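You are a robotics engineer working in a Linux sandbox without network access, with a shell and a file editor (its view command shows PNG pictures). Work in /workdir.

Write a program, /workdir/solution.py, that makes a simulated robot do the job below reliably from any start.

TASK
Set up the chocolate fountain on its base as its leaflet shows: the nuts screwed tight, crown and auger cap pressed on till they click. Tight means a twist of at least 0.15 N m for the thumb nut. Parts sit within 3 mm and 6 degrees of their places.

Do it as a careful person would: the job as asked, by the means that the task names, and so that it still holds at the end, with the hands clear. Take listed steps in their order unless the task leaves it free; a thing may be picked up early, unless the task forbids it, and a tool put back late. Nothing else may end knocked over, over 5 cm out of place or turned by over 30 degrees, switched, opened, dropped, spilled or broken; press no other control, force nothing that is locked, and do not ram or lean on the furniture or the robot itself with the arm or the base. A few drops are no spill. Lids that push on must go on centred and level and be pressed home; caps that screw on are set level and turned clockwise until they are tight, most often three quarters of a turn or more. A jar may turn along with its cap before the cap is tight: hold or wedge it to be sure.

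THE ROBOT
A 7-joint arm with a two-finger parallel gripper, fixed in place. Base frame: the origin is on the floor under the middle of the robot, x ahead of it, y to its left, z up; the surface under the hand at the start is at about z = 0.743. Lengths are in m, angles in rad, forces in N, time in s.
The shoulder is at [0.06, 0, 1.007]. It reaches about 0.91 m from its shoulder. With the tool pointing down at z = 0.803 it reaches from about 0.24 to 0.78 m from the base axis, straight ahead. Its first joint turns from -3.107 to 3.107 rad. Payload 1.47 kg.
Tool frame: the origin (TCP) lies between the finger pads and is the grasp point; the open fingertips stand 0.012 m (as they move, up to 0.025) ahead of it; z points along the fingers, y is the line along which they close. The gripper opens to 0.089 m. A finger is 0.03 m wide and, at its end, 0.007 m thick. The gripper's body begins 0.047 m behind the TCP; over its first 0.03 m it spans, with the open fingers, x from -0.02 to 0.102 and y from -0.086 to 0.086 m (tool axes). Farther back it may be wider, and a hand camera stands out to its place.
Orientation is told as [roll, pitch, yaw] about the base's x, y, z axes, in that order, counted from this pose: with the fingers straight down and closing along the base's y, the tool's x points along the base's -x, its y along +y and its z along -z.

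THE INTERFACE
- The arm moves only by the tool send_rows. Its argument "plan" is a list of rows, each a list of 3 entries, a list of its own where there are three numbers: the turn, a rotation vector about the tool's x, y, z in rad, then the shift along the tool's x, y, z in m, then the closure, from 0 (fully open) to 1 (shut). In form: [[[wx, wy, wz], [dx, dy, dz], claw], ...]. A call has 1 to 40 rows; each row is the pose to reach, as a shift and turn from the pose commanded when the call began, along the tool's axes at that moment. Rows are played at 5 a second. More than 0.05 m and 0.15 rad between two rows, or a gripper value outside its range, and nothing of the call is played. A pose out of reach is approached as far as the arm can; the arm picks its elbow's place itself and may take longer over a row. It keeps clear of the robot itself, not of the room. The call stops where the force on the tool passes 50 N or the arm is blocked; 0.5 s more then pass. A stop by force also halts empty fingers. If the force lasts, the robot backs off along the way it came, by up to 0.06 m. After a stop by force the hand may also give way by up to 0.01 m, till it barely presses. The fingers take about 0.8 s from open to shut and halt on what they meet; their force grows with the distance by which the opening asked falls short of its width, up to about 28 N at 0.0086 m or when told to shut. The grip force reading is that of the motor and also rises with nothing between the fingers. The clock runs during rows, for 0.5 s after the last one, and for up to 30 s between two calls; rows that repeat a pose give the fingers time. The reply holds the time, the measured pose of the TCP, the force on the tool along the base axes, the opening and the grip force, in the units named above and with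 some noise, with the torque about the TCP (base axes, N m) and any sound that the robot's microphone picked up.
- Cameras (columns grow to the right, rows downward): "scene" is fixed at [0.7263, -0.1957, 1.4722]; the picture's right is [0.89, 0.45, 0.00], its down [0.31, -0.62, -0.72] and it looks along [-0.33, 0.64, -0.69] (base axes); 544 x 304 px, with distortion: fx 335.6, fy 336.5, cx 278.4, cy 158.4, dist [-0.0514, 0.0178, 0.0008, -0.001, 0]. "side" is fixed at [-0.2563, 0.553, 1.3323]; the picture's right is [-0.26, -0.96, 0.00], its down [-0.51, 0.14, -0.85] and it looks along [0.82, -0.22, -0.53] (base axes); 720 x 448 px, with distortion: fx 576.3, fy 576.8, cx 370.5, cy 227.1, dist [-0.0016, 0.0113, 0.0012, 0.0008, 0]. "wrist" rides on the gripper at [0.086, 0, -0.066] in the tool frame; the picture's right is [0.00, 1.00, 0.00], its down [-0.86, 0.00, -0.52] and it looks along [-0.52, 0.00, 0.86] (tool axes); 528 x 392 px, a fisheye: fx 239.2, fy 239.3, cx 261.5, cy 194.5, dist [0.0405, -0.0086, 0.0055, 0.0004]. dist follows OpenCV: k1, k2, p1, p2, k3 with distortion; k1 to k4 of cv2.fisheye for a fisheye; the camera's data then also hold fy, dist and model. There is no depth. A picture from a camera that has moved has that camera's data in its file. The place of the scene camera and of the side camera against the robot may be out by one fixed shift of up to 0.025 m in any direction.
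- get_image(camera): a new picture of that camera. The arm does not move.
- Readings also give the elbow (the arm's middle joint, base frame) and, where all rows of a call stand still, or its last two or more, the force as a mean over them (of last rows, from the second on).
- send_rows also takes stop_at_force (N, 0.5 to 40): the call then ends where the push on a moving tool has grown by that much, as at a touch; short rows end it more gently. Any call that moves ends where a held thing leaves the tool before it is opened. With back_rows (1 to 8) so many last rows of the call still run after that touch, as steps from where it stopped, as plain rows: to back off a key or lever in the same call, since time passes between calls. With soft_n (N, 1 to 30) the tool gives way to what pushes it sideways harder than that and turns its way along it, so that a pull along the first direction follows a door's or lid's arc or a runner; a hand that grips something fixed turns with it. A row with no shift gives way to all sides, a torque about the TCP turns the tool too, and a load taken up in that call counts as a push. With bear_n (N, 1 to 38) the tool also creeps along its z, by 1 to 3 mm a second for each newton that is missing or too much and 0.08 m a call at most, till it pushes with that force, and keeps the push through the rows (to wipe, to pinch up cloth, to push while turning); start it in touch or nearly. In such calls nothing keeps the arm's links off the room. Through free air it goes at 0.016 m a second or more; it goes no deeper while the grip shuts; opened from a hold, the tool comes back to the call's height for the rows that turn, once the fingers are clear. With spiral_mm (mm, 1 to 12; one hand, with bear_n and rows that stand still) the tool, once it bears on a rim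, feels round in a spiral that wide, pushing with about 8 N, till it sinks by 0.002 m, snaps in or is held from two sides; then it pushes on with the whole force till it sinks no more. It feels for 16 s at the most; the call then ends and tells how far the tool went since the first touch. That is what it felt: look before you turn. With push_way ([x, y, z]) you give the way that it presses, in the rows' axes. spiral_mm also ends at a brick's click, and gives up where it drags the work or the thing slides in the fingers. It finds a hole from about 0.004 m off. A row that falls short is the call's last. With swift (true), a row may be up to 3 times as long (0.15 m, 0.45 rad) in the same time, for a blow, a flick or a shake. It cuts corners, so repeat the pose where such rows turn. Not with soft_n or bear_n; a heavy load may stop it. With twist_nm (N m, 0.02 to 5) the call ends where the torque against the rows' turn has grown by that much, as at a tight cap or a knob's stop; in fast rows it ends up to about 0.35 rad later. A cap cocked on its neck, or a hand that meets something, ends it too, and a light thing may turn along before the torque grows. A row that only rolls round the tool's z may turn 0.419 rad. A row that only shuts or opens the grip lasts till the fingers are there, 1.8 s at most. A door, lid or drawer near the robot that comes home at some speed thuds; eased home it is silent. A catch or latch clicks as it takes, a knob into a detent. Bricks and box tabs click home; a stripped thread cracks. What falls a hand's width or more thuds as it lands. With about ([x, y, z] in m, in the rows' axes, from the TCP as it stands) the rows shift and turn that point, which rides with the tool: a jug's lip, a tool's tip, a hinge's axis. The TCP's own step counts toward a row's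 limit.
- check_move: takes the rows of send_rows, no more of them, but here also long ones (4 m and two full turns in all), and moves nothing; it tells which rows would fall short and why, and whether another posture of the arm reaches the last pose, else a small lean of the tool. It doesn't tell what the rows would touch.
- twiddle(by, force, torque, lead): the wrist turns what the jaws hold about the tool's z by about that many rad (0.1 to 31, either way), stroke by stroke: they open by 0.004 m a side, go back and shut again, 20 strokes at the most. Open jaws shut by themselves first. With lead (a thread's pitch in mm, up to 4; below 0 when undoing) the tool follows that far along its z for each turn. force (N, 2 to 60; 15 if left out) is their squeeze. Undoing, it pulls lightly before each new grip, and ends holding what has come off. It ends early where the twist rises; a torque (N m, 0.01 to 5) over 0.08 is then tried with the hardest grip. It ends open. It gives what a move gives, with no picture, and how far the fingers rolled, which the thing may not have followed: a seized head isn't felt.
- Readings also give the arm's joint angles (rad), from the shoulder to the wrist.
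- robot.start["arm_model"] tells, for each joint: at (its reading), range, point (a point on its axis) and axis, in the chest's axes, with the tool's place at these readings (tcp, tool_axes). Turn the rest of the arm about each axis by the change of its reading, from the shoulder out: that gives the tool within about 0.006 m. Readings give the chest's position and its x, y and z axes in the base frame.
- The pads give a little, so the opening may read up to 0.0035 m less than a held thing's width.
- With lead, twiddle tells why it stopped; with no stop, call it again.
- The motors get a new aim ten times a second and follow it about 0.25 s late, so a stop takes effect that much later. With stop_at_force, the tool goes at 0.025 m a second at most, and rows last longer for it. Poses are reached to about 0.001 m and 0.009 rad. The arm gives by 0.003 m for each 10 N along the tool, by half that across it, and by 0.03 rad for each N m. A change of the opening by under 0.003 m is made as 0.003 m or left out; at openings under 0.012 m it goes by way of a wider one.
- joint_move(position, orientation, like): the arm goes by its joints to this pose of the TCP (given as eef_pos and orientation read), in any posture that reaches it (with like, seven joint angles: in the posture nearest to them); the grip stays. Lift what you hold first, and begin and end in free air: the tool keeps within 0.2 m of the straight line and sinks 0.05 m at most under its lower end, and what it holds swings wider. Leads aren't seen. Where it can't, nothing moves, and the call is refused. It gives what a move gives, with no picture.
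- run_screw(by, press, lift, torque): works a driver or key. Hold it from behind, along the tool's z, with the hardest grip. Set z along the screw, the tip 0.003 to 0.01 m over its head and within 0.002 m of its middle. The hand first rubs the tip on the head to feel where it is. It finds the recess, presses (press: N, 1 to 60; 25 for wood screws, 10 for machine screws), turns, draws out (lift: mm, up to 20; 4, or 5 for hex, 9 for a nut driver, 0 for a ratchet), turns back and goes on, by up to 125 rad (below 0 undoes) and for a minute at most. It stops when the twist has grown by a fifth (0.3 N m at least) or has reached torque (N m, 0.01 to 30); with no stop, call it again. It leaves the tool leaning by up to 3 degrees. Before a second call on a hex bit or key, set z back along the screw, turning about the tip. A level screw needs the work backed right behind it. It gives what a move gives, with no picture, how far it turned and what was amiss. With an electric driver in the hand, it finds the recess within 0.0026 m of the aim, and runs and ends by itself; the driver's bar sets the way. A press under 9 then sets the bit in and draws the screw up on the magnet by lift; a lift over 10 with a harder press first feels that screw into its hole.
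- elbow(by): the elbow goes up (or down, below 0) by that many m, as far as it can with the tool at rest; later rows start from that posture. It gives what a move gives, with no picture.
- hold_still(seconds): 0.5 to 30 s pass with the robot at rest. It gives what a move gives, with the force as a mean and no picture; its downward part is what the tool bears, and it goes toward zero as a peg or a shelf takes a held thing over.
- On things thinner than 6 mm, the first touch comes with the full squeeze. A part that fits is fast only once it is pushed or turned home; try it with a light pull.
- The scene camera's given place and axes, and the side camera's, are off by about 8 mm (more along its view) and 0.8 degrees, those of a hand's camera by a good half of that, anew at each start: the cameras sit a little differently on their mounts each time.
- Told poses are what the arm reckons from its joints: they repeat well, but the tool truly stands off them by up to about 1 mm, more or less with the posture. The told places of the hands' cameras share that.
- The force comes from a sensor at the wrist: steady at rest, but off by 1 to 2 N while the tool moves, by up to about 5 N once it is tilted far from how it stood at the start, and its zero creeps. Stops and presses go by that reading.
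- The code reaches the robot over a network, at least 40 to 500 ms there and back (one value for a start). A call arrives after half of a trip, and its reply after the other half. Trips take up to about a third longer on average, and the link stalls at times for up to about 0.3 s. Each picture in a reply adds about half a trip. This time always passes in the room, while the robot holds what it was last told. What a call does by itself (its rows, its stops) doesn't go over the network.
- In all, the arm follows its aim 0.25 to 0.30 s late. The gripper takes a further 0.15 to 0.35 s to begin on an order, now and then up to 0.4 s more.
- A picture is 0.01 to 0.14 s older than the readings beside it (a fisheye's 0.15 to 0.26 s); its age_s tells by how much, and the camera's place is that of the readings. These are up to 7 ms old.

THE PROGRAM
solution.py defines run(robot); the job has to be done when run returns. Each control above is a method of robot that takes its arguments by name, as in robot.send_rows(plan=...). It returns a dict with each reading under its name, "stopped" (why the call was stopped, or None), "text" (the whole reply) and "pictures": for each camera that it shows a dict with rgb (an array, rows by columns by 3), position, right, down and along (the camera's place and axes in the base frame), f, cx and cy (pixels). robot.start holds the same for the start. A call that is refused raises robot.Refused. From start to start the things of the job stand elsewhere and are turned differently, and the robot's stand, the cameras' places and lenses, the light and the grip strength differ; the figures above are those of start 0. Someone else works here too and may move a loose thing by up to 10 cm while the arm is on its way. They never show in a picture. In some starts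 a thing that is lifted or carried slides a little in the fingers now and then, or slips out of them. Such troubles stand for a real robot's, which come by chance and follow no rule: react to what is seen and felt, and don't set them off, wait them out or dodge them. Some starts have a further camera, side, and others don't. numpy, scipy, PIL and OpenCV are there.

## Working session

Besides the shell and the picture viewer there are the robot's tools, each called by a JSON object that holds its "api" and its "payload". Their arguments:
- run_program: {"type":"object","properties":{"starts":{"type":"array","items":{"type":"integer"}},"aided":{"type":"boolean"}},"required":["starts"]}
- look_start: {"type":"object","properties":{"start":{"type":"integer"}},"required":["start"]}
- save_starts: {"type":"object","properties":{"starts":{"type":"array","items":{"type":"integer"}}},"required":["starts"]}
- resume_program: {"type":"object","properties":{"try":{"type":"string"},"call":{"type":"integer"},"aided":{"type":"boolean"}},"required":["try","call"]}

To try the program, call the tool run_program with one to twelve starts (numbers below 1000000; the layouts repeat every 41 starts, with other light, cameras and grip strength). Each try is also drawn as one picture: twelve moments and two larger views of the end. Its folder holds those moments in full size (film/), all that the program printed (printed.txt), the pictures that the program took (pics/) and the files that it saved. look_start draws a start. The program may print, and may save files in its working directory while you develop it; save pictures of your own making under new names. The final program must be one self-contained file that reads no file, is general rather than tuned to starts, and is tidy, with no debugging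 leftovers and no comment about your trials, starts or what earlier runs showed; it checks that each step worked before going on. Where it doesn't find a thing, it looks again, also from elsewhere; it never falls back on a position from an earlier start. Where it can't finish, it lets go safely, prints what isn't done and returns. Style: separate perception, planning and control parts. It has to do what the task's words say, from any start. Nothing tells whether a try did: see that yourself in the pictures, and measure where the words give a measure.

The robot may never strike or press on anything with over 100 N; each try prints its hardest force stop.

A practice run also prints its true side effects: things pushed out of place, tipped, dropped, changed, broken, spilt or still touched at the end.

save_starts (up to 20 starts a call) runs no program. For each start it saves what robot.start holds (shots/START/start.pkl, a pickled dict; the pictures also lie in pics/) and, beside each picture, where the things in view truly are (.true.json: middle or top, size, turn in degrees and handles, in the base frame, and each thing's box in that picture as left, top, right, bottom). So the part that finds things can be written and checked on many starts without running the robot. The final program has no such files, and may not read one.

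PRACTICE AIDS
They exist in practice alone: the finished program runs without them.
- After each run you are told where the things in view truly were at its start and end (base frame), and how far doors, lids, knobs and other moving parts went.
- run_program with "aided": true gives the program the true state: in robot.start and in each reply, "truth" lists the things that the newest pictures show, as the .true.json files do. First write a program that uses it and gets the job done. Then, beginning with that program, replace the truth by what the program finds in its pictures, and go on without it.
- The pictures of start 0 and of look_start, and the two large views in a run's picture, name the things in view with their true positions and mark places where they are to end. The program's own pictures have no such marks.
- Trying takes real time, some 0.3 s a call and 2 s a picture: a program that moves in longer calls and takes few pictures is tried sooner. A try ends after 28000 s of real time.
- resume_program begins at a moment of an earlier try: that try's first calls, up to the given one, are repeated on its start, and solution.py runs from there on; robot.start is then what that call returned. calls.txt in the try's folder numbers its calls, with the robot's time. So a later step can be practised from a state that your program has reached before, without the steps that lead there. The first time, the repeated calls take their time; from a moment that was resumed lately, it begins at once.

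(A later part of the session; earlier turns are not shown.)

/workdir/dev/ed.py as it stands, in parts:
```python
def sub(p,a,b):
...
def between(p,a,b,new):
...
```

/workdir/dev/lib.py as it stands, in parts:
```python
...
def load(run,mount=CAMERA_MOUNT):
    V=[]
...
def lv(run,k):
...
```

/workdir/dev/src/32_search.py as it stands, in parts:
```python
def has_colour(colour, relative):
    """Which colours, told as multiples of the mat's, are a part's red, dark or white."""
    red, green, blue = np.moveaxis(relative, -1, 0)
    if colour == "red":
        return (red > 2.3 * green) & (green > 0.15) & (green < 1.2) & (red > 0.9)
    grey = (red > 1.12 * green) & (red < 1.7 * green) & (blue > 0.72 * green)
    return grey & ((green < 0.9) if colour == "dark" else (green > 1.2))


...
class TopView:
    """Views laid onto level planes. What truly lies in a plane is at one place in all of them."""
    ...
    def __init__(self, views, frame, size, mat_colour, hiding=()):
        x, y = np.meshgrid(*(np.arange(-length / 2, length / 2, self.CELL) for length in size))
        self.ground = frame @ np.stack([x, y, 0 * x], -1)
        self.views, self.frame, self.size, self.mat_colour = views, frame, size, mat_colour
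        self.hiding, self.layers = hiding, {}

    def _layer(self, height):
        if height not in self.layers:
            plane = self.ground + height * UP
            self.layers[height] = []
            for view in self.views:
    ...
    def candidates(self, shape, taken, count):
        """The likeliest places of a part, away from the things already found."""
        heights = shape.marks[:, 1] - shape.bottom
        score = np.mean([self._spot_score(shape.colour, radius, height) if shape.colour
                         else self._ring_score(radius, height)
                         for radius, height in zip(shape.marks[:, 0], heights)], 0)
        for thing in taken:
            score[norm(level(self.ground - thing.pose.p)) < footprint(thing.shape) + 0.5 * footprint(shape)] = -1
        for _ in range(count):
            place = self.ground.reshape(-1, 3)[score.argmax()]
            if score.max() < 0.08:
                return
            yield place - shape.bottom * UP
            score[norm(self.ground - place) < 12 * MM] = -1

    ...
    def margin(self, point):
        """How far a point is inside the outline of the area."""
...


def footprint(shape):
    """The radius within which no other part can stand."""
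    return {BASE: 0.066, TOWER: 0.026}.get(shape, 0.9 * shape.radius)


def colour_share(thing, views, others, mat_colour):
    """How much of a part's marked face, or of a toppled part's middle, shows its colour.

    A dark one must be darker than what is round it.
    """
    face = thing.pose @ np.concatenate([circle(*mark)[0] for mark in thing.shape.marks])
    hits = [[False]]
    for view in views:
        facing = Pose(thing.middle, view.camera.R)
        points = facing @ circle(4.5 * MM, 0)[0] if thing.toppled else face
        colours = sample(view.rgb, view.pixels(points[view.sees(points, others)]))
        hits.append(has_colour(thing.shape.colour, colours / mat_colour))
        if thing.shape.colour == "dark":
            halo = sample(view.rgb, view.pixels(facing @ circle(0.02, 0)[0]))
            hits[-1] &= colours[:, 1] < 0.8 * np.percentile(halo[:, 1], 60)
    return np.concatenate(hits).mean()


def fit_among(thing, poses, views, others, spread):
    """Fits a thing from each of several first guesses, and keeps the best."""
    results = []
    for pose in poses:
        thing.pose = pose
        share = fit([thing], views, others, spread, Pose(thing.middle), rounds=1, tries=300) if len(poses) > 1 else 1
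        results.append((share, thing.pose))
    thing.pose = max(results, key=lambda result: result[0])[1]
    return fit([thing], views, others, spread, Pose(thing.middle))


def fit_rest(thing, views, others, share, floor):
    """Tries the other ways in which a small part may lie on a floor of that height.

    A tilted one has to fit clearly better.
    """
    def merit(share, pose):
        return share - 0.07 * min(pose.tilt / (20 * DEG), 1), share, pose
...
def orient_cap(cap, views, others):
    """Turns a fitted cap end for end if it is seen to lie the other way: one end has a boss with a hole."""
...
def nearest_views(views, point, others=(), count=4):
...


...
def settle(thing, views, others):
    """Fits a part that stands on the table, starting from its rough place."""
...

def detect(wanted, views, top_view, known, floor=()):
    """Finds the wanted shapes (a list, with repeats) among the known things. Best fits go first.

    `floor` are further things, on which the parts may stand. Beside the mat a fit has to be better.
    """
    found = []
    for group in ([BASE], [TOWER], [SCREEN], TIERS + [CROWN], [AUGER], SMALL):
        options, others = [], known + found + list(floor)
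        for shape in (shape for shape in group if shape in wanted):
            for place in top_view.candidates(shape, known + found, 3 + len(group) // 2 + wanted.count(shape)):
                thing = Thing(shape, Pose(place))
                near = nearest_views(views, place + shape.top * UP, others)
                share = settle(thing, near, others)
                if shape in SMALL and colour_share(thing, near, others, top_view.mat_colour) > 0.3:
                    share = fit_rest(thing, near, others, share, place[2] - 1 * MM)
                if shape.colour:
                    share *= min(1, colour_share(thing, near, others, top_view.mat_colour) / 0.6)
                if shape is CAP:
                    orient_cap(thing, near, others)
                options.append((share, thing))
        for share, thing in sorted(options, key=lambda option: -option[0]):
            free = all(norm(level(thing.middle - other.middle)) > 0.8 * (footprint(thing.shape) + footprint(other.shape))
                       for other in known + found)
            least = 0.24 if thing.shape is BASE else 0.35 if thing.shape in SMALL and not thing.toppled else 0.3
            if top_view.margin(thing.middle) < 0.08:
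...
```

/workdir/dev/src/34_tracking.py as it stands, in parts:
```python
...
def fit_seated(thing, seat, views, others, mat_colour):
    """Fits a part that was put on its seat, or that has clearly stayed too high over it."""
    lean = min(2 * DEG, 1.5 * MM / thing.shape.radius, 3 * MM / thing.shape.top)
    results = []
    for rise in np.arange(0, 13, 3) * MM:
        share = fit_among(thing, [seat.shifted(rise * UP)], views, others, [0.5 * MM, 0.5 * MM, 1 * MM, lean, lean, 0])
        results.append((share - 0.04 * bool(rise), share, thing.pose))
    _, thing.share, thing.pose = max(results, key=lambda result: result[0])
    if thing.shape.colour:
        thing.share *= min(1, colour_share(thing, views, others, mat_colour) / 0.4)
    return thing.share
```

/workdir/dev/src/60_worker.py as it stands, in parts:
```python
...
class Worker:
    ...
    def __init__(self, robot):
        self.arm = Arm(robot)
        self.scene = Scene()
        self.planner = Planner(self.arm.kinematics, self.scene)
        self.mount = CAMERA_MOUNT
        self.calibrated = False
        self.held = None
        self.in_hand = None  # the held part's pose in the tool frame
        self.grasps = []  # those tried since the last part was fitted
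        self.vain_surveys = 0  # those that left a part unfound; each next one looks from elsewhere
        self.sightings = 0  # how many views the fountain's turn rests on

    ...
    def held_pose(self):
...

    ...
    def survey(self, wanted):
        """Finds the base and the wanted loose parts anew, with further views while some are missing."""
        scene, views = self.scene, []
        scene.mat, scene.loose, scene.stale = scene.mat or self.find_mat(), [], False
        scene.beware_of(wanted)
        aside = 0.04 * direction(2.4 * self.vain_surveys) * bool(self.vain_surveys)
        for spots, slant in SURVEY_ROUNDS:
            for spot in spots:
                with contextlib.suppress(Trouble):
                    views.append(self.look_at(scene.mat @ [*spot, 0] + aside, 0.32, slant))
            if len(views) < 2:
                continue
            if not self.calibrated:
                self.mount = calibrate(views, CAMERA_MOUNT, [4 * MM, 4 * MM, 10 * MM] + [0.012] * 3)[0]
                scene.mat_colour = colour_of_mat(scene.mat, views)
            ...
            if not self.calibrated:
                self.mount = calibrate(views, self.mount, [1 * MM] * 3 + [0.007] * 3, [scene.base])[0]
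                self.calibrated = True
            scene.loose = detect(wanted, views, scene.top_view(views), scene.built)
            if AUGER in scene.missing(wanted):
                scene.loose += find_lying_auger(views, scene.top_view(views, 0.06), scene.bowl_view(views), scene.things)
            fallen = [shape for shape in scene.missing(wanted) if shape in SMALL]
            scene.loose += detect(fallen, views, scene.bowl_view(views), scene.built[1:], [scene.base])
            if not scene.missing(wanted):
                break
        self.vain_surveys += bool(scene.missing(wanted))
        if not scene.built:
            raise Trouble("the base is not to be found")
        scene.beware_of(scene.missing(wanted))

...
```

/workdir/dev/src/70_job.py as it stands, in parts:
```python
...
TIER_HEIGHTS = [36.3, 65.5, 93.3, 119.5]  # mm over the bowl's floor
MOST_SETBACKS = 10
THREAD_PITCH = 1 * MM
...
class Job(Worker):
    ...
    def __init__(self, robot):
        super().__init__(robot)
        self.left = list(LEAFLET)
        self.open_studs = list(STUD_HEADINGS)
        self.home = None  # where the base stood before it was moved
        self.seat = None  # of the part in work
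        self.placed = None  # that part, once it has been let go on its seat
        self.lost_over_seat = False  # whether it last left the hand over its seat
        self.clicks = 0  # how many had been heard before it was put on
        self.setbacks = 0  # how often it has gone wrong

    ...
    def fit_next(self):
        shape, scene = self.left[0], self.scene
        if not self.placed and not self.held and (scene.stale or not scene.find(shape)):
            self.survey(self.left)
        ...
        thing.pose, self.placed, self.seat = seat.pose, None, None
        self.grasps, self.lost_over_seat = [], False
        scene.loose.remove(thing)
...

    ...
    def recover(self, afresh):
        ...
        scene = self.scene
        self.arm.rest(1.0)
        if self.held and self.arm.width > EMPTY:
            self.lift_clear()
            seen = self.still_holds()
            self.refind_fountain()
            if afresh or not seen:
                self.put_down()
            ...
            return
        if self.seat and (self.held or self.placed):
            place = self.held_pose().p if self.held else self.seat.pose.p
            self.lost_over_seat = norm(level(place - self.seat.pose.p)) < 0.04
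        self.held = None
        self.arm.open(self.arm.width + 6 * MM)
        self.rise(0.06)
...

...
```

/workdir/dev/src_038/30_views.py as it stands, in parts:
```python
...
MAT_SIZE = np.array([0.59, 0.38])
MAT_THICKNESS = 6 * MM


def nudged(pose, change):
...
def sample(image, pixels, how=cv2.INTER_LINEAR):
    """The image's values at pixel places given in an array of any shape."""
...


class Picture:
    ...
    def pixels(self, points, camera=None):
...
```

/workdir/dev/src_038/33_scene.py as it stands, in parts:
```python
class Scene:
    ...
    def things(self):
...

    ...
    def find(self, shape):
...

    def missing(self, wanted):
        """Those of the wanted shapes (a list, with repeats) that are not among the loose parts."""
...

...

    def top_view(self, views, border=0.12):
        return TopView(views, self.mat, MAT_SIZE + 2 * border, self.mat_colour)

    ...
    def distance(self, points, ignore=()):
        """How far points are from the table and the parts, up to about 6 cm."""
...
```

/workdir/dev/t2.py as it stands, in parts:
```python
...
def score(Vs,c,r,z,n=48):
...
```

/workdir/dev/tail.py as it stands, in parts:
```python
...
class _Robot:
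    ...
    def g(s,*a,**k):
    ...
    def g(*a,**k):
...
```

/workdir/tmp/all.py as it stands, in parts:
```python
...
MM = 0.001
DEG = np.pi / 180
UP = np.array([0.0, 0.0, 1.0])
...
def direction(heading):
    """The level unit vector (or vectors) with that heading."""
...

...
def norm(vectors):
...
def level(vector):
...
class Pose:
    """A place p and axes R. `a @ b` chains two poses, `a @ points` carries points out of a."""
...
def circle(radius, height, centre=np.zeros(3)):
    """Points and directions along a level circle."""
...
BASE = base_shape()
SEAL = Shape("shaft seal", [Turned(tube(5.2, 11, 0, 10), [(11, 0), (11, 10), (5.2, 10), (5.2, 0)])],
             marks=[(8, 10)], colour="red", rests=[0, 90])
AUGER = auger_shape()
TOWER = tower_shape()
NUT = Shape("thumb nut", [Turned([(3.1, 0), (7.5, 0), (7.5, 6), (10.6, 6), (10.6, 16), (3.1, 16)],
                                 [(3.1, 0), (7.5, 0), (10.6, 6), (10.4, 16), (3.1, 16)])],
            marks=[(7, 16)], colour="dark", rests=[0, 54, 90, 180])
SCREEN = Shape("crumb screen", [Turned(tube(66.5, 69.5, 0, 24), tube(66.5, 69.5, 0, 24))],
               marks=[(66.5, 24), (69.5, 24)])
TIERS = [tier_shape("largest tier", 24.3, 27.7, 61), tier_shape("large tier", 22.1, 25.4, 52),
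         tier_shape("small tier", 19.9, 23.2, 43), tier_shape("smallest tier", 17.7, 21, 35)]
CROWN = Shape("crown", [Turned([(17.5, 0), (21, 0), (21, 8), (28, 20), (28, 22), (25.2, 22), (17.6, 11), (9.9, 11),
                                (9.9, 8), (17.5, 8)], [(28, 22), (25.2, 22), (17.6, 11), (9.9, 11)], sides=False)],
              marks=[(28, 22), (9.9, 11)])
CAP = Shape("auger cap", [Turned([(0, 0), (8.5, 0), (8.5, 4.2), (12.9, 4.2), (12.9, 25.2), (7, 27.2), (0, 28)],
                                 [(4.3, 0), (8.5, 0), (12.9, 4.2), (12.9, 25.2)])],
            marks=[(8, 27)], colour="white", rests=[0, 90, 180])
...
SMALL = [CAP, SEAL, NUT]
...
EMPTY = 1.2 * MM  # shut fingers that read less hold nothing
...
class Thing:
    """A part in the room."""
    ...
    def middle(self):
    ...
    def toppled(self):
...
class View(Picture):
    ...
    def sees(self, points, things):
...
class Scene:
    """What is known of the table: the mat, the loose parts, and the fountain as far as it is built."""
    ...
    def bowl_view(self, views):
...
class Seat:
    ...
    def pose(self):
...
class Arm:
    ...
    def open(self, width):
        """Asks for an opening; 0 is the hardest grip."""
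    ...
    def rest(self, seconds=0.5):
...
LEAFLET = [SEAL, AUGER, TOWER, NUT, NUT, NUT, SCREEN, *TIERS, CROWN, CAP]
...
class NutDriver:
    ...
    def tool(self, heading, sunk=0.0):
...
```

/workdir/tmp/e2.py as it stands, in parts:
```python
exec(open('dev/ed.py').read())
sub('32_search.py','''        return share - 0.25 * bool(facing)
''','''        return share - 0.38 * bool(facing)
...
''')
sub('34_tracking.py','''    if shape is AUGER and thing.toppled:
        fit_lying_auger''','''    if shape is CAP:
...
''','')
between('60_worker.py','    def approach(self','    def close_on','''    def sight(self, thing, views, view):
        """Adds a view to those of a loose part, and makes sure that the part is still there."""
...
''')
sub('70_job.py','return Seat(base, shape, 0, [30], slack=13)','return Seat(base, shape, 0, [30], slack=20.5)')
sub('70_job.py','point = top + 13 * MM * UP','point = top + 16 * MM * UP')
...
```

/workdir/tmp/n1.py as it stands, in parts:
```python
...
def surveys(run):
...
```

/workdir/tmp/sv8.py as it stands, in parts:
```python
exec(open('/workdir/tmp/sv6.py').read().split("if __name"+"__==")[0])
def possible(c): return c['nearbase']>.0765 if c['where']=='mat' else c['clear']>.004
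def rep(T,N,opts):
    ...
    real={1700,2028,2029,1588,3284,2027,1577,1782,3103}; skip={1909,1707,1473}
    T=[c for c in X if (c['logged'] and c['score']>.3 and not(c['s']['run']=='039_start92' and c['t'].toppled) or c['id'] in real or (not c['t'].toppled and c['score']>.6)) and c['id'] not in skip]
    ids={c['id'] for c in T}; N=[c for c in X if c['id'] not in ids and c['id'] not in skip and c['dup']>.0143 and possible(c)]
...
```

View /workdir/tmp/a.png

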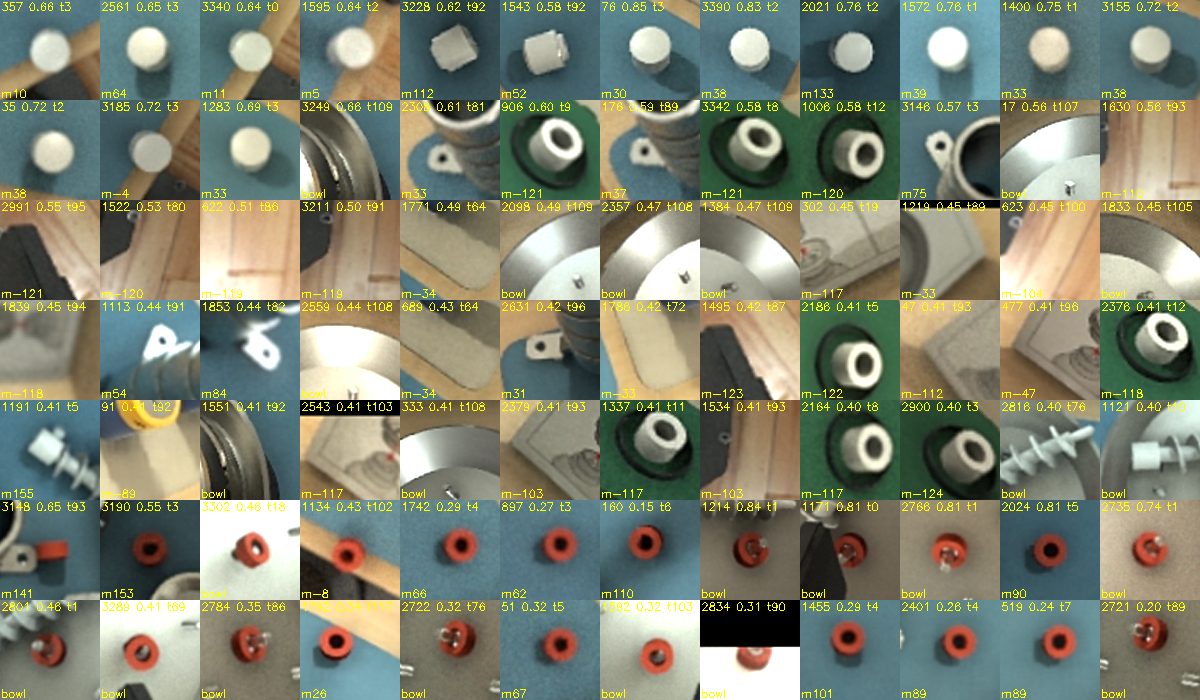

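```bash
cd /workdir && cat > tmp/sv10.py <<'E'
exec(open('/workdir/tmp/sv8.py').read().split("if __name"+"__==")[0])
def iso(c,ri,ro,ratio):
    hit=[]
    for col,seen in c['f']:
        i,o=RS.index(ri),RS.index(ro)
        if seen[i].mean()<.5: continue
        ref=np.median(col[i][seen[i]],0)+8.; sign={'dark':1,'white':-1,'red':0}[c['t'].shape.colour]; d=np.log((col[o]+8.)/ref)
        hit.append(((sign*d if SIGNED and sign else np.abs(d)).max(1)>np.log(ratio)))
    return np.concatenate(hit).mean() if hit else 0
def rep(T,N,opts):
    top=np.array([c['t'].toppled for c in T]); off=lambda X:np.array([np.clip((.12-c['margin'])/.04,0,1.35)*.15 if c['where']=='mat' else 0 for c in X])
    sT=np.array([c['score'] for c in T]); sN=np.array([c['score'] for c in N])
    for ri,ro,ratio in opts:
        a=np.array([iso(c,ri,ro,ratio) for c in T]); b=np.array([iso(c,ri,ro,ratio) for c in N]); g=lambda x:np.clip((x-.5)/.35,0,1); A=sT*g(a)-off(T); B=sN*g(b)-off(N)
        print(SIGNED,ri,ro,ratio,'iso up',np.sort(a[~top])[:3],'top',np.sort(a[top])[:3],'| score up',np.sort(A[~top])[:3],'top',np.sort(A[top])[:3],'false',np.sort(B)[::-1][:6],(B>.3).sum(),[N[k]['id'] for k in np.argsort(-B)[:6]])
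possible=lambda c:c['nearbase']>.0765 if c['where']=='mat' else c['clear']>.0025
X=[c for c in F if c['shape']==NUT.name]
real={1700,2028,2029,1588,3284,2027,1577,1782,3103}; skip={1909,1707,1473}
T=[c for c in X if (c['logged'] and c['score']>.3 and not(c['s']['run']=='039_start92' and c['t'].toppled) or c['id'] in real or (not c['t'].toppled and c['score']>.6)) and c['id'] not in skip]
ids={c['id'] for c in T}; N=[c for c in X if c['id'] not in ids and c['id'] not in skip and c['dup']>.0143 and possible(c)]
for SIGNED in(0,1): rep(T,N,((6,16,1.3),(6,16,1.45),(6,15,1.3),(6,18,1.45)))
X=[c for c in F if c['shape']==CAP.name]
T=[c for c in X if c['logged'] and c['score']>.4 or (not c['t'].toppled and c['score']>.62)]; ids={c['id'] for c in T}; N=[c for c in X if c['id'] not in ids and c['dup']>.0143 and possible(c)]
print('cap',len(T),len(N))
for SIGNED in(0,1): rep(T,N,((6,22,1.3),(6,22,1.45),(6,20,1.3)))
X=[c for c in F if c['shape']==SEAL.name and c['score']>.34]
for SIGNED in(0,): rep(X,X[:1],((6,16,1.3),(6,15,1.45)))
E
python3 tmp/sv10.py
```

```text
0 6 16 1.3 iso up [0.68 0.83 0.84] top [0.9  0.9  0.93] | score up [0.29 0.46 0.48] top [0.38 0.39 0.42] false [0.49 0.47 0.42 0.39 0.39 0.37] 12 [83, 87, 1623, 2097, 3194, 248]
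0 6 16 1.45 iso up [0.56 0.6  0.6 ] top [0.76 0.88 0.88] | score up [0.11 0.17 0.2 ] top [0.31 0.38 0.39] false [0.47 0.39 0.37 0.37 0.36 0.35] 9 [87, 3194, 248, 1623, 3158, 83]
0 6 15 1.3 iso up [0.64 0.79 0.79] top [0.85 0.85 0.92] | score up [0.22 0.38 0.45] top [0.38 0.39 0.42] false [0.47 0.47 0.42 0.41 0.39 0.37] 11 [87, 83, 1623, 3194, 2097, 248]
0 6 18 1.45 iso up [0.59 0.62 0.66] top [0.83 0.88 0.88] | score up [0.17 0.21 0.3 ] top [0.38 0.39 0.4 ] false [0.47 0.45 0.41 0.36 0.36 0.35] 8 [87, 1623, 3194, 3158, 248, 2097]
1 6 16 1.3 iso up [0.68 0.73 0.73] top [0.85 0.85 0.85] | score up [0.29 0.42 0.44] top [0.38 0.39 0.42] false [0.47 0.39 0.36 0.36 0.33 0.25] 5 [87, 3194, 3158, 248, 1468, 2097]
1 6 16 1.45 iso up [0.56 0.59 0.6 ] top [0.74 0.8  0.83] | score up [0.11 0.17 0.18] top [0.29 0.36 0.36] false [0.45 0.39 0.36 0.33 0.31 0.19] 5 [87, 3194, 3158, 1468, 248, 2097]
1 6 15 1.3 iso up [0.64 0.69 0.69] top [0.79 0.83 0.83] | score up [0.22 0.32 0.37] top [0.36 0.36 0.36] false [0.47 0.39 0.36 0.36 0.33 0.25] 5 [87, 3194, 3158, 248, 1468, 2097]
1 6 18 1.45 iso up [0.59 0.62 0.65] top [0.78 0.85 0.85] | score up [0.17 0.21 0.29] top [0.34 0.38 0.39] false [0.42 0.41 0.36 0.33 0.29 0.27] 4 [87, 3194, 3158, 1468, 248, 1623]
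cap 230 448
0 6 22 1.3 iso up [0.84 0.85 0.86] top [0.93 0.94 1.  ] | score up [0.58 0.64 0.64] top [0.55 0.58 0.58] false [0.59 0.58 0.57 0.44 0.42 0.42] 26 [176, 2308, 3146, 1853, 2631, 1113]
0 6 22 1.45 iso up [0.76 0.76 0.77] top [0.92 0.94 0.97] | score up [0.54 0.55 0.56] top [0.55 0.58 0.58] false [0.57 0.56 0.44 0.39 0.38 0.37] 20 [3146, 176, 2308, 2799, 3342, 1006]
0 6 20 1.3 iso up [0.79 0.83 0.83] top [0.9  0.92 0.94] | score up [0.45 0.61 0.64] top [0.55 0.58 0.58] false [0.59 0.57 0.51 0.44 0.44 0.42] 25 [176, 3146, 2308, 1113, 1853, 2631]
1 6 22 1.3 iso up [0.79 0.79 0.81] top [0.92 0.94 1.  ] | score up [0.58 0.58 0.61] top [0.55 0.58 0.58] false [0.59 0.57 0.51 0.42 0.39 0.37] 20 [176, 3146, 2308, 2631, 2799, 1113]
1 6 22 1.45 iso up [0.68 0.69 0.72] top [0.92 0.94 0.97] | score up [0.38 0.42 0.44] top [0.55 0.58 0.58] false [0.57 0.56 0.44 0.39 0.37 0.37] 16 [3146, 176, 2308, 2799, 1113, 1937]
1 6 20 1.3 iso up [0.75 0.76 0.79] top [0.88 0.9  0.94] | score up [0.45 0.52 0.52] top [0.55 0.58 0.58] false [0.59 0.57 0.51 0.42 0.39 0.38] 19 [176, 3146, 2308, 2631, 2799, 1121]
0 6 16 1.3 iso up [0. 0. 0.] top [0.79 0.79 0.91] | score up [0. 0. 0.] top [0.34 0.34 0.34] false [0.8] 1 [5]
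0 6 15 1.45 iso up [0. 0. 0.] top [0.74 0.75 0.79] | score up [0. 0. 0.] top [0.28 0.29 0.32] false [0.8] 1 [5]
```

```bash
cd /workdir && cat > tmp/e3.py <<'E'
exec(open('dev/ed.py').read())
sub('32_search.py','''    grey = (red > 1.12 * green) & (red < 1.7 * green) & (blue > 0.72 * green)
''','''    grey = (red > 1.12 * green) & (red < 1.7 * green) & (blue > 0.72 * green) & (blue < 1.25 * green)
''')
sub('32_search.py','''        self.hiding, self.layers = hiding, {}
''','''        self.hiding, self.layers = hiding, {}

    def behind(self, things):
        """The same, but where things hide a place in a view, that view does not count."""
        return TopView(self.views, self.frame, self.size, self.mat_colour, things)
''')
sub('32_search.py','''            score[norm(level(self.ground - thing.pose.p)) < footprint(thing.shape) + 0.5 * footprint(shape)] = -1
''','''            score[crowds(thing, shape, self.ground)] = -1
''')
between('32_search.py','def footprint','def fit_among','''def footprint(shape):
    """The radius within which no other part can stand."""
    return {BASE: 0.072, TOWER: 0.026}.get(shape, 0.9 * shape.radius)


def crowds(thing, shape, places):
    """At which places a thing leaves no room for a part. A small one may lie inside the crumb screen."""
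    gap = norm(level(places - thing.middle))
    if thing.shape is SCREEN and shape in SMALL:
        return np.abs(gap - SCREEN.radius) < 0.5 * footprint(shape)
    return gap < footprint(thing.shape) + 0.5 * footprint(shape)


def ring_round(thing, view, radius):
    """Points on a circle round a part's middle that faces the camera."""
    return Pose(thing.middle, view.camera.R) @ circle(radius, 0)[0]


def colour_share(thing, views, others, mat_colour):
    """How much of a part's marked face, or of a toppled part's middle, shows its colour.

    A white one may be in the shade. A dark one must be darker than what is round it.
    """
    face = thing.pose @ np.concatenate([circle(*mark)[0] for mark in thing.shape.marks])
    colour, hits = thing.shape.colour, [[False]]
    for view in views:
        points = ring_round(thing, view, 4.5 * MM) if thing.toppled else face
        colours = sample(view.rgb, view.pixels(points[view.sees(points, others)]))
        ground = np.percentile(sample(view.rgb, view.pixels(ring_round(thing, view, 0.02)))[:, 1], 60)
        shade = np.clip(ground / mat_colour[1], 0.5, 1) if colour == "white" else 1
        hits.append(has_colour(colour, colours / mat_colour / shade) & (colour != "dark" or colours[:, 1] < 0.8 * ground))
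    return np.concatenate(hits).mean()


def contrast_share(thing, views, others):
    """How far round a small part the ground is darker than it, if it is white, or else lighter."""
    hits = [[False]]
    for view in views:
        inner = ring_round(thing, view, 6 * MM)
        outer = ring_round(thing, view, np.hypot(thing.shape.radius, thing.shape.middle[2]) + 3 * MM)
        seen = view.sees(inner, others)
        if seen.mean() > 0.5:
            part, ground = (sample(view.rgb, view.pixels(ring)) + 8.0 for ring in (inner[seen], outer))
            ratios = ground / np.median(part, 0)
            hits.append((1 / ratios if thing.shape.colour == "white" else ratios).max(1) > 1.3)
    return np.concatenate(hits).mean()


''')
between('32_search.py','def detect(',None,'''def examine(shape, place, views, others, mat_colour):
    """Fits a part at a place where it may be. Its share tells how well that went."""
    thing = Thing(shape, Pose(place))
    near = nearest_views(views, place + shape.top * UP, others)
    share = settle(thing, near, others)
    if shape in SMALL and colour_share(thing, near, others, mat_colour) > 0.3:
        share = fit_rest(thing, near, others, share, place[2] - 1 * MM)
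        share *= np.clip((contrast_share(thing, near, others) - 0.45) / 0.3, 0, 1)
    if shape.colour:
        share *= min(1, colour_share(thing, near, others, mat_colour) / 0.6)
    if shape is CAP:
        orient_cap(thing, near, others)
    thing.share = share
    return thing


def detect(wanted, views, top_view, known, floor=()):
    """Finds the wanted shapes (a list, with repeats) among the known things. Best fits go first.

    `floor` are further things, on which the parts may stand. Beside the mat a fit has to be better.
    """
    def spare(thing):
        least = 0.24 if thing.shape is BASE else 0.35 if thing.shape in SMALL and not thing.toppled else 0.3
        return thing.share - least - (0 if floor else np.clip(4 * (BORDER - top_view.margin(thing.middle)), 0, 0.2))

    found = []
    for group in ([BASE], [TOWER], [SCREEN], TIERS + [CROWN], [AUGER], SMALL):
        others = known + found + list(floor)
        top_view = top_view.behind([thing for thing in others if thing.shape.top > 0.02])
        options = [examine(shape, place, views, others, top_view.mat_colour) for shape in group if shape in wanted
                   for place in top_view.candidates(shape, known + found, 3 + len(group) // 2 + wanted.count(shape))]
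        for thing in sorted(options, key=spare, reverse=True):
            free = (not any(crowds(other, thing.shape, thing.middle) for other in known + found)
                    and all(other.distance(thing.middle) > 2.5 * MM for other in floor))
            if spare(thing) > 0 and free and sum(other.shape is thing.shape for other in found) < wanted.count(thing.shape):
                found.append(thing)
    return found


''')
sub('30_views.py','''MAT_THICKNESS = 6 * MM
''','''MAT_THICKNESS = 6 * MM
BORDER = 0.12  # how far beside the mat parts are looked for
''')
sub('33_scene.py','def top_view(self, views, border=0.12):','def top_view(self, views, border=BORDER):')
sub('34_tracking.py','''    """Fits a part that was put on its seat, or that has clearly stayed too high over it."""
    lean = min(2 * DEG, 1.5 * MM / thing.shape.radius, 3 * MM / thing.shape.top)
    results = []
    for rise in np.arange(0, 13, 3) * MM:
''','''    """Fits a part that was put on its seat, or that has clearly stayed too high over it.

    The seal may hang askew anywhere on its shaft.
    """
    shape, results = thing.shape, []
    for rise in np.arange(0, 22 if shape is SEAL else 13, 3) * MM:
        lean = 10 * DEG if shape is SEAL and rise else min(2 * DEG, 1.5 * MM / shape.radius, 3 * MM / shape.top)
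''')
sub('34_tracking.py','''    if thing.shape.colour:
        thing.share *= min(1, colour_share(thing, views, others, mat_colour) / 0.4)''','''    if shape.colour:
        thing.share *= min(1, colour_share(thing, views, others, mat_colour) / 0.4)''')
sub('60_worker.py','''        self.vain_surveys = 0  # those that left a part unfound; each next one looks from elsewhere
''','''        self.surveys = 0  # those made since then; each next one looks from elsewhere
''')
sub('60_worker.py','''        """Finds the base and the wanted loose parts anew, with further views while some are missing."""''','''        """Finds the base and the wanted loose parts anew, with further views if some are missing or toppled."""''')
sub('60_worker.py','''        aside = 0.04 * direction(2.4 * self.vain_surveys) * bool(self.vain_surveys)
''','''        aside = 0.04 * direction(2.4 * self.surveys) * bool(self.surveys)
        self.surveys += 1
''')
sub('60_worker.py','''            if not scene.missing(wanted):
                break
        self.vain_surveys += bool(scene.missing(wanted))
''','''            if not scene.missing(wanted) and not any(thing.toppled for thing in scene.find(wanted[0])):
                break
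''')
sub('70_job.py','self.grasps, self.lost_over_seat = [], False','self.grasps, self.surveys, self.lost_over_seat = [], 0, False')
sub('70_job.py','''        self.arm.rest(1.0)
        if self.held and self.arm.width > EMPTY:
''','''        self.arm.rest(1.0)
        if self.seat and (self.held or self.placed):
            place = self.held_pose().p if self.held else self.seat.pose.p
            self.lost_over_seat = norm(level(place - self.seat.pose.p)) < 0.04
        if self.held and self.arm.width > EMPTY:
''')
sub('70_job.py','''            return
        if self.seat and (self.held or self.placed):
            place = self.held_pose().p if self.held else self.seat.pose.p
            self.lost_over_seat = norm(level(place - self.seat.pose.p)) < 0.04
        self.held = None''','''            return
        self.held = None''')
sub('70_job.py',"# whether it last left the hand over its seat","# whether it was over its seat at the last setback")
sub('70_job.py','MOST_SETBACKS = 10','MOST_SETBACKS = 12')
E
python3 tmp/e3.py; grep -n "SEARCH\[" dev/src/*.py; cat > tmp/s9.py <<'E'
exec(open('/workdir/tmp/s4.py').read().split("if __name"+"__==")[0])
run='039_start84'
for ks in((10,),(11,12),(67,),(68,),(81,82),(104,),(105,),(86,87),(17,18)):
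    V=[lv(run,k) for k in ks]; b=V[0].built; t=Thing(SEAL,b[0].pose); s=fit_seated(t,b[0].pose,V,b,V[0].d['mat_colour']); print(ks,'%.2f'%s,(t.pose.p-b[0].pose.p)*1e3,'t%.0f'%(t.pose.tilt/DEG))
E
python3 tmp/s9.py
```

```text
dev/src/70_job.py:282:            point = top + 16 * MM * UP + SEARCH[(3 * self.setbacks + k) % 7]
dev/src/70_job.py:297:        self.press(seat.pose @ (height * UP + SEARCH[self.setbacks]), 43, lambda: self.arm.clicks > self.clicks,
(10,) 0.32 [ 1.33 -0.15 11.69] t13
(11, 12) 0.84 [ 0.55 -0.67 16.14] t20
(67,) 0.78 [ 0.84 -0.05 16.38] t20
(68,) 0.65 [ 0.98  0.31 16.67] t22
(81, 82) 0.66 [ 0.82  0.38 15.55] t20
(104,) 0.45 [ 1.1  -0.01 14.81] t16
(105,) 0.58 [-1.73 -1.26 17.25] t27
(86, 87) 0.62 [ 1.64  0.51 13.97] t17
(17, 18) 0.82 [ 0.98 -0.91 15.82] t20
```

```bash
cd /workdir && python3 - <<'E'
exec(open('dev/ed.py').read())
sub('32_search.py','''    `floor` are further things, on which the parts may stand. Beside the mat a fit has to be better.
''','''    `floor` are further things, on which the parts may stand. There, and beside the mat, a fit has to be better.
''')
sub('32_search.py','(0 if floor else','(0.1 if floor else')
E
cat > tmp/rg.py <<'E'
import os; os.environ['OMP_NUM_THREADS']=os.environ['OPENBLAS_NUM_THREADS']='1'
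exec(open('/workdir/dev/lib.py').read()); cv2.setNumThreads(1)
S=[s for s in pickle.load(open('tmp/surveys.pkl','rb')) if s['next'] is not None and len(s['ks'])>2]
S=[s for s in S if s['n']==0 and s['run'][:3] in('029','030','031','039') or s['run'] in('039_start92','039_start86','035_start221','035_start215','038_start206','036_start209','037_start212') and s['n'] or s['run']=='039_start82' and s['n']%3==1]
for s in S[int(sys.argv[1])::2]:
    V=[lv(s['run'],k) for k in s['ks']]; w=lv(s['run'],s['next']); mount=Pose(*w.d['mount']); t0=time.process_time()
    for v in V: v.camera=v.tool@mount
    sc=Scene(); sc.mat=w.mat; sc.mat_colour=w.d['mat_colour']; sc.built=w.built; wanted=LEAFLET[len(w.built)-1:]
    sc.loose=detect(wanted,V,sc.top_view(V),sc.built)
    sc.loose+=detect([x for x in sc.missing(wanted) if x in SMALL],V,sc.bowl_view(V),sc.built[1:],[sc.base])
    f=lambda t:'%s %s t%.0f s%.2f'%(t.shape.name,np.round(t.middle*1e3).astype(int),t.pose.tilt/DEG,t.share)
    same=lambda a,b:a.shape is b.shape and norm(a.middle-b.middle)<.005 and abs(a.pose.tilt-b.pose.tilt)<.3
    print(s['run'],s['call'],len(V),'least %.2f'%min(t.share for t in sc.loose),'NEW',[f(t) for t in sc.loose if not any(same(t,u) for u in w.loose)],'LOST',[f(t) for t in w.loose if not any(same(t,u) for u in sc.loose)],'MISS',[x.name for x in sc.missing(wanted)],'%.0fs'%(time.process_time()-t0),flush=True)
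E
(python3 tmp/rg.py 0 > tmp/rg0.txt 2>&1 &); sleep 2; timeout 570 python3 tmp/rg.py 1 > tmp/rg1.txt 2>&1; cat tmp/rg0.txt tmp/rg1.txt | wc -l;  cat tmp/rg0.txt tmp/rg1.txt | sort | grep -v "NEW \[\] LOST \[\] MISS \[\]" | cut -c1-250 | head -50
```

```text
65
035_start215 277 11 least 0.56 NEW [] LOST [] MISS ['thumb nut'] 22s
035_start215 412 9 least 0.57 NEW ['thumb nut [661 302 827] t4 s0.57'] LOST [] MISS [] 19s
035_start215 480 11 least 0.58 NEW ['crumb screen [329 346 755] t0 s0.58', 'smallest tier [569 216 757] t0 s0.69', 'largest tier [827 232 757] t0 s0.69', 'small tier [690 169 757] t0 s0.64', 'crown [487 286 755] t0 s0.64', 'large tier [669  43 757] t
035_start215 517 11 least 0.56 NEW ['crumb screen [329 346 755] t0 s0.56', 'smallest tier [569 215 757] t1 s0.71', 'crown [487 286 755] t0 s0.67', 'largest tier [827 232 757] t0 s0.67', 'small tier [690 169 757] t0 s0.63', 'large tier [669  43 756] t
035_start215 558 11 least 0.57 NEW ['crumb screen [329 346 756] t0 s0.58', 'smallest tier [569 216 757] t1 s0.72', 'largest tier [827 232 757] t0 s0.68', 'crown [487 286 755] t0 s0.63', 'small tier [690 168 757] t1 s0.59', 'large tier [669  43 757] t
035_start215 577 5 least 0.52 NEW [] LOST ['thumb nut [586 416 824] t75 s0.00'] MISS ['thumb nut'] 13s
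035_start215 631 10 least 0.57 NEW ['crumb screen [329 346 755] t0 s0.57', 'largest tier [828 232 757] t1 s0.70', 'smallest tier [569 216 757] t0 s0.67', 'crown [451 252 754] t0 s0.62', 'large tier [669  43 757] t1 s0.60', 'small tier [690 169 756] t
035_start221 329 11 least 0.37 NEW ['thumb nut [537 349 754] t92 s0.37'] LOST [] MISS [] 18s
035_start221 461 10 least 0.36 NEW ['crumb screen [354 366 755] t1 s0.64', 'largest tier [817 202 757] t1 s0.79', 'crown [484 289 754] t0 s0.76', 'smallest tier [582 196 756] t0 s0.76', 'large tier [668  42 755] t0 s0.71', 'small tier [689 167 755] t
035_start221 501 11 least 0.37 NEW ['crumb screen [354 367 754] t0 s0.69', 'largest tier [818 203 755] t0 s0.80', 'smallest tier [582 196 756] t0 s0.78', 'crown [484 289 754] t0 s0.76', 'small tier [689 167 755] t0 s0.70', 'large tier [668  42 756] t
035_start221 541 11 least 0.36 NEW ['crumb screen [354 367 755] t1 s0.64', 'crown [485 289 754] t0 s0.81', 'smallest tier [582 196 756] t0 s0.80', 'largest tier [817 202 756] t0 s0.74', 'small tier [689 167 756] t1 s0.66', 'large tier [667  42 756] t
035_start221 580 11 least 0.37 NEW ['crumb screen [354 366 755] t0 s0.69', 'largest tier [818 203 755] t0 s0.81', 'smallest tier [582 196 757] t0 s0.77', 'crown [484 289 754] t0 s0.77', 'small tier [689 167 756] t1 s0.76', 'large tier [667  42 756] t
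035_start221 621 11 least 0.33 NEW ['thumb nut [536 348 753] t92 s0.33'] LOST ['thumb nut [599 359 820] t6 s0.00'] MISS ['thumb nut'] 23s
039_start92 156 5 least 0.74 NEW ['thumb nut [645 459 750] t3 s0.82'] LOST ['thumb nut [790   2 753] t116 s0.00'] MISS [] 12s
039_start92 417 5 least 0.66 NEW ['thumb nut [645 459 751] t3 s0.66'] LOST ['thumb nut [793   4 753] t117 s0.00'] MISS [] 11s
039_start92 445 5 least 0.73 NEW ['thumb nut [644 459 752] t4 s0.80'] LOST ['thumb nut [791   0 753] t116 s0.00'] MISS [] 11s
039_start92 487 11 least 0.72 NEW ['crumb screen [329 346 756] t0 s0.72', 'crown [487 286 755] t0 s0.87', 'largest tier [827 232 757] t0 s0.85', 'smallest tier [569 215 758] t0 s0.82', 'small tier [690 168 757] t0 s0.75', 'large tier [669  42 757] t1
039_start92 506 5 least 0.74 NEW ['thumb nut [644 459 751] t3 s0.75'] LOST ['thumb nut [731 -57 754] t86 s0.00'] MISS [] 10s
039_start92 529 5 least 0.74 NEW ['crumb screen [328 346 756] t1 s0.74', 'largest tier [827 232 757] t0 s0.85', 'smallest tier [568 216 757] t0 s0.85', 'large tier [669  43 758] t0 s0.83', 'crown [487 286 756] t1 s0.82', 'small tier [690 168 757] t0 
```

```bash
cd /workdir; pgrep -f rg.py | head; wc -l tmp/rg0.txt tmp/rg1.txt; python3 - <<'E'
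import re
for l in sorted(open('/workdir/tmp/rg0.txt').read().split('\n')+open('/workdir/tmp/rg1.txt').read().split('\n')):
    if not l or "NEW [] LOST [] MISS []" in l: continue
    if 'crumb screen' in l.split('LOST')[0]: l=re.sub(r"'(crumb screen|\w+ tier|crown) [^']*',? ?",'',l)
    print(l[:230])
E
```

```text
  36 tmp/rg0.txt
  32 tmp/rg1.txt
  68 total
035_start215 277 11 least 0.56 NEW [] LOST [] MISS ['thumb nut'] 22s
035_start215 412 9 least 0.57 NEW ['thumb nut [661 302 827] t4 s0.57'] LOST [] MISS [] 19s
035_start215 480 11 least 0.58 NEW ['auger cap [521 141 757] t0 s0.86'] LOST [] MISS ['thumb nut'] 20s
035_start215 517 11 least 0.56 NEW ['auger cap [521 141 757] t0 s0.84'] LOST [] MISS ['thumb nut'] 21s
035_start215 558 11 least 0.57 NEW ['auger cap [521 141 757] t0 s0.87'] LOST [] MISS ['thumb nut'] 21s
035_start215 577 5 least 0.52 NEW [] LOST ['thumb nut [586 416 824] t75 s0.00'] MISS ['thumb nut'] 13s
035_start215 631 10 least 0.57 NEW ['auger cap [521 141 757] t0 s0.88'] LOST [] MISS ['thumb nut'] 20s
035_start221 329 11 least 0.37 NEW ['thumb nut [537 349 754] t92 s0.37'] LOST [] MISS [] 18s
035_start221 461 10 least 0.36 NEW ['auger cap [742  97 756] t0 s0.82', 'thumb nut [536 348 753] t92 s0.36'] LOST [] MISS ['thumb nut'] 21s
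035_start221 501 11 least 0.37 NEW ['auger cap [742  96 756] t0 s0.82', 'thumb nut [537 348 753] t91 s0.37'] LOST [] MISS ['thumb nut'] 22s
035_start221 541 11 least 0.36 NEW ['auger cap [742  97 757] t1 s0.78', 'thumb nut [536 348 753] t91 s0.36'] LOST [] MISS ['thumb nut'] 22s
035_start221 580 11 least 0.37 NEW ['auger cap [742  96 756] t0 s0.82', 'thumb nut [536 348 754] t92 s0.37'] LOST [] MISS ['thumb nut'] 21s
035_start221 621 11 least 0.33 NEW ['thumb nut [536 348 753] t92 s0.33'] LOST ['thumb nut [599 359 820] t6 s0.00'] MISS ['thumb nut'] 23s
039_start92 156 5 least 0.74 NEW ['thumb nut [645 459 750] t3 s0.82'] LOST ['thumb nut [790   2 753] t116 s0.00'] MISS [] 12s
039_start92 417 5 least 0.66 NEW ['thumb nut [645 459 751] t3 s0.66'] LOST ['thumb nut [793   4 753] t117 s0.00'] MISS [] 11s
039_start92 445 5 least 0.73 NEW ['thumb nut [644 459 752] t4 s0.80'] LOST ['thumb nut [791   0 753] t116 s0.00'] MISS [] 11s
039_start92 487 11 least 0.72 NEW ['auger cap [521 140 758] t0 s0.87', 'thumb nut [645 459 751] t3 s0.80'] LOST [] MISS [] 17s
039_start92 506 5 least 0.74 NEW ['thumb nut [644 459 751] t3 s0.75'] LOST ['thumb nut [731 -57 754] t86 s0.00'] MISS [] 10s
039_start92 529 5 least 0.74 NEW ['auger cap [521 140 758] t0 s0.91', 'thumb nut [644 459 752] t4 s0.84'] LOST [] MISS [] 11s
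039_start92 588 11 least 0.72 NEW ['auger cap [521 140 758] t0 s0.84', 'thumb nut [645 459 751] t3 s0.83'] LOST [] MISS [] 17s
039_start92 629 5 least 0.77 NEW ['auger cap [521 140 758] t0 s0.91', 'thumb nut [644 459 752] t3 s0.85'] LOST [] MISS [] 10s
```

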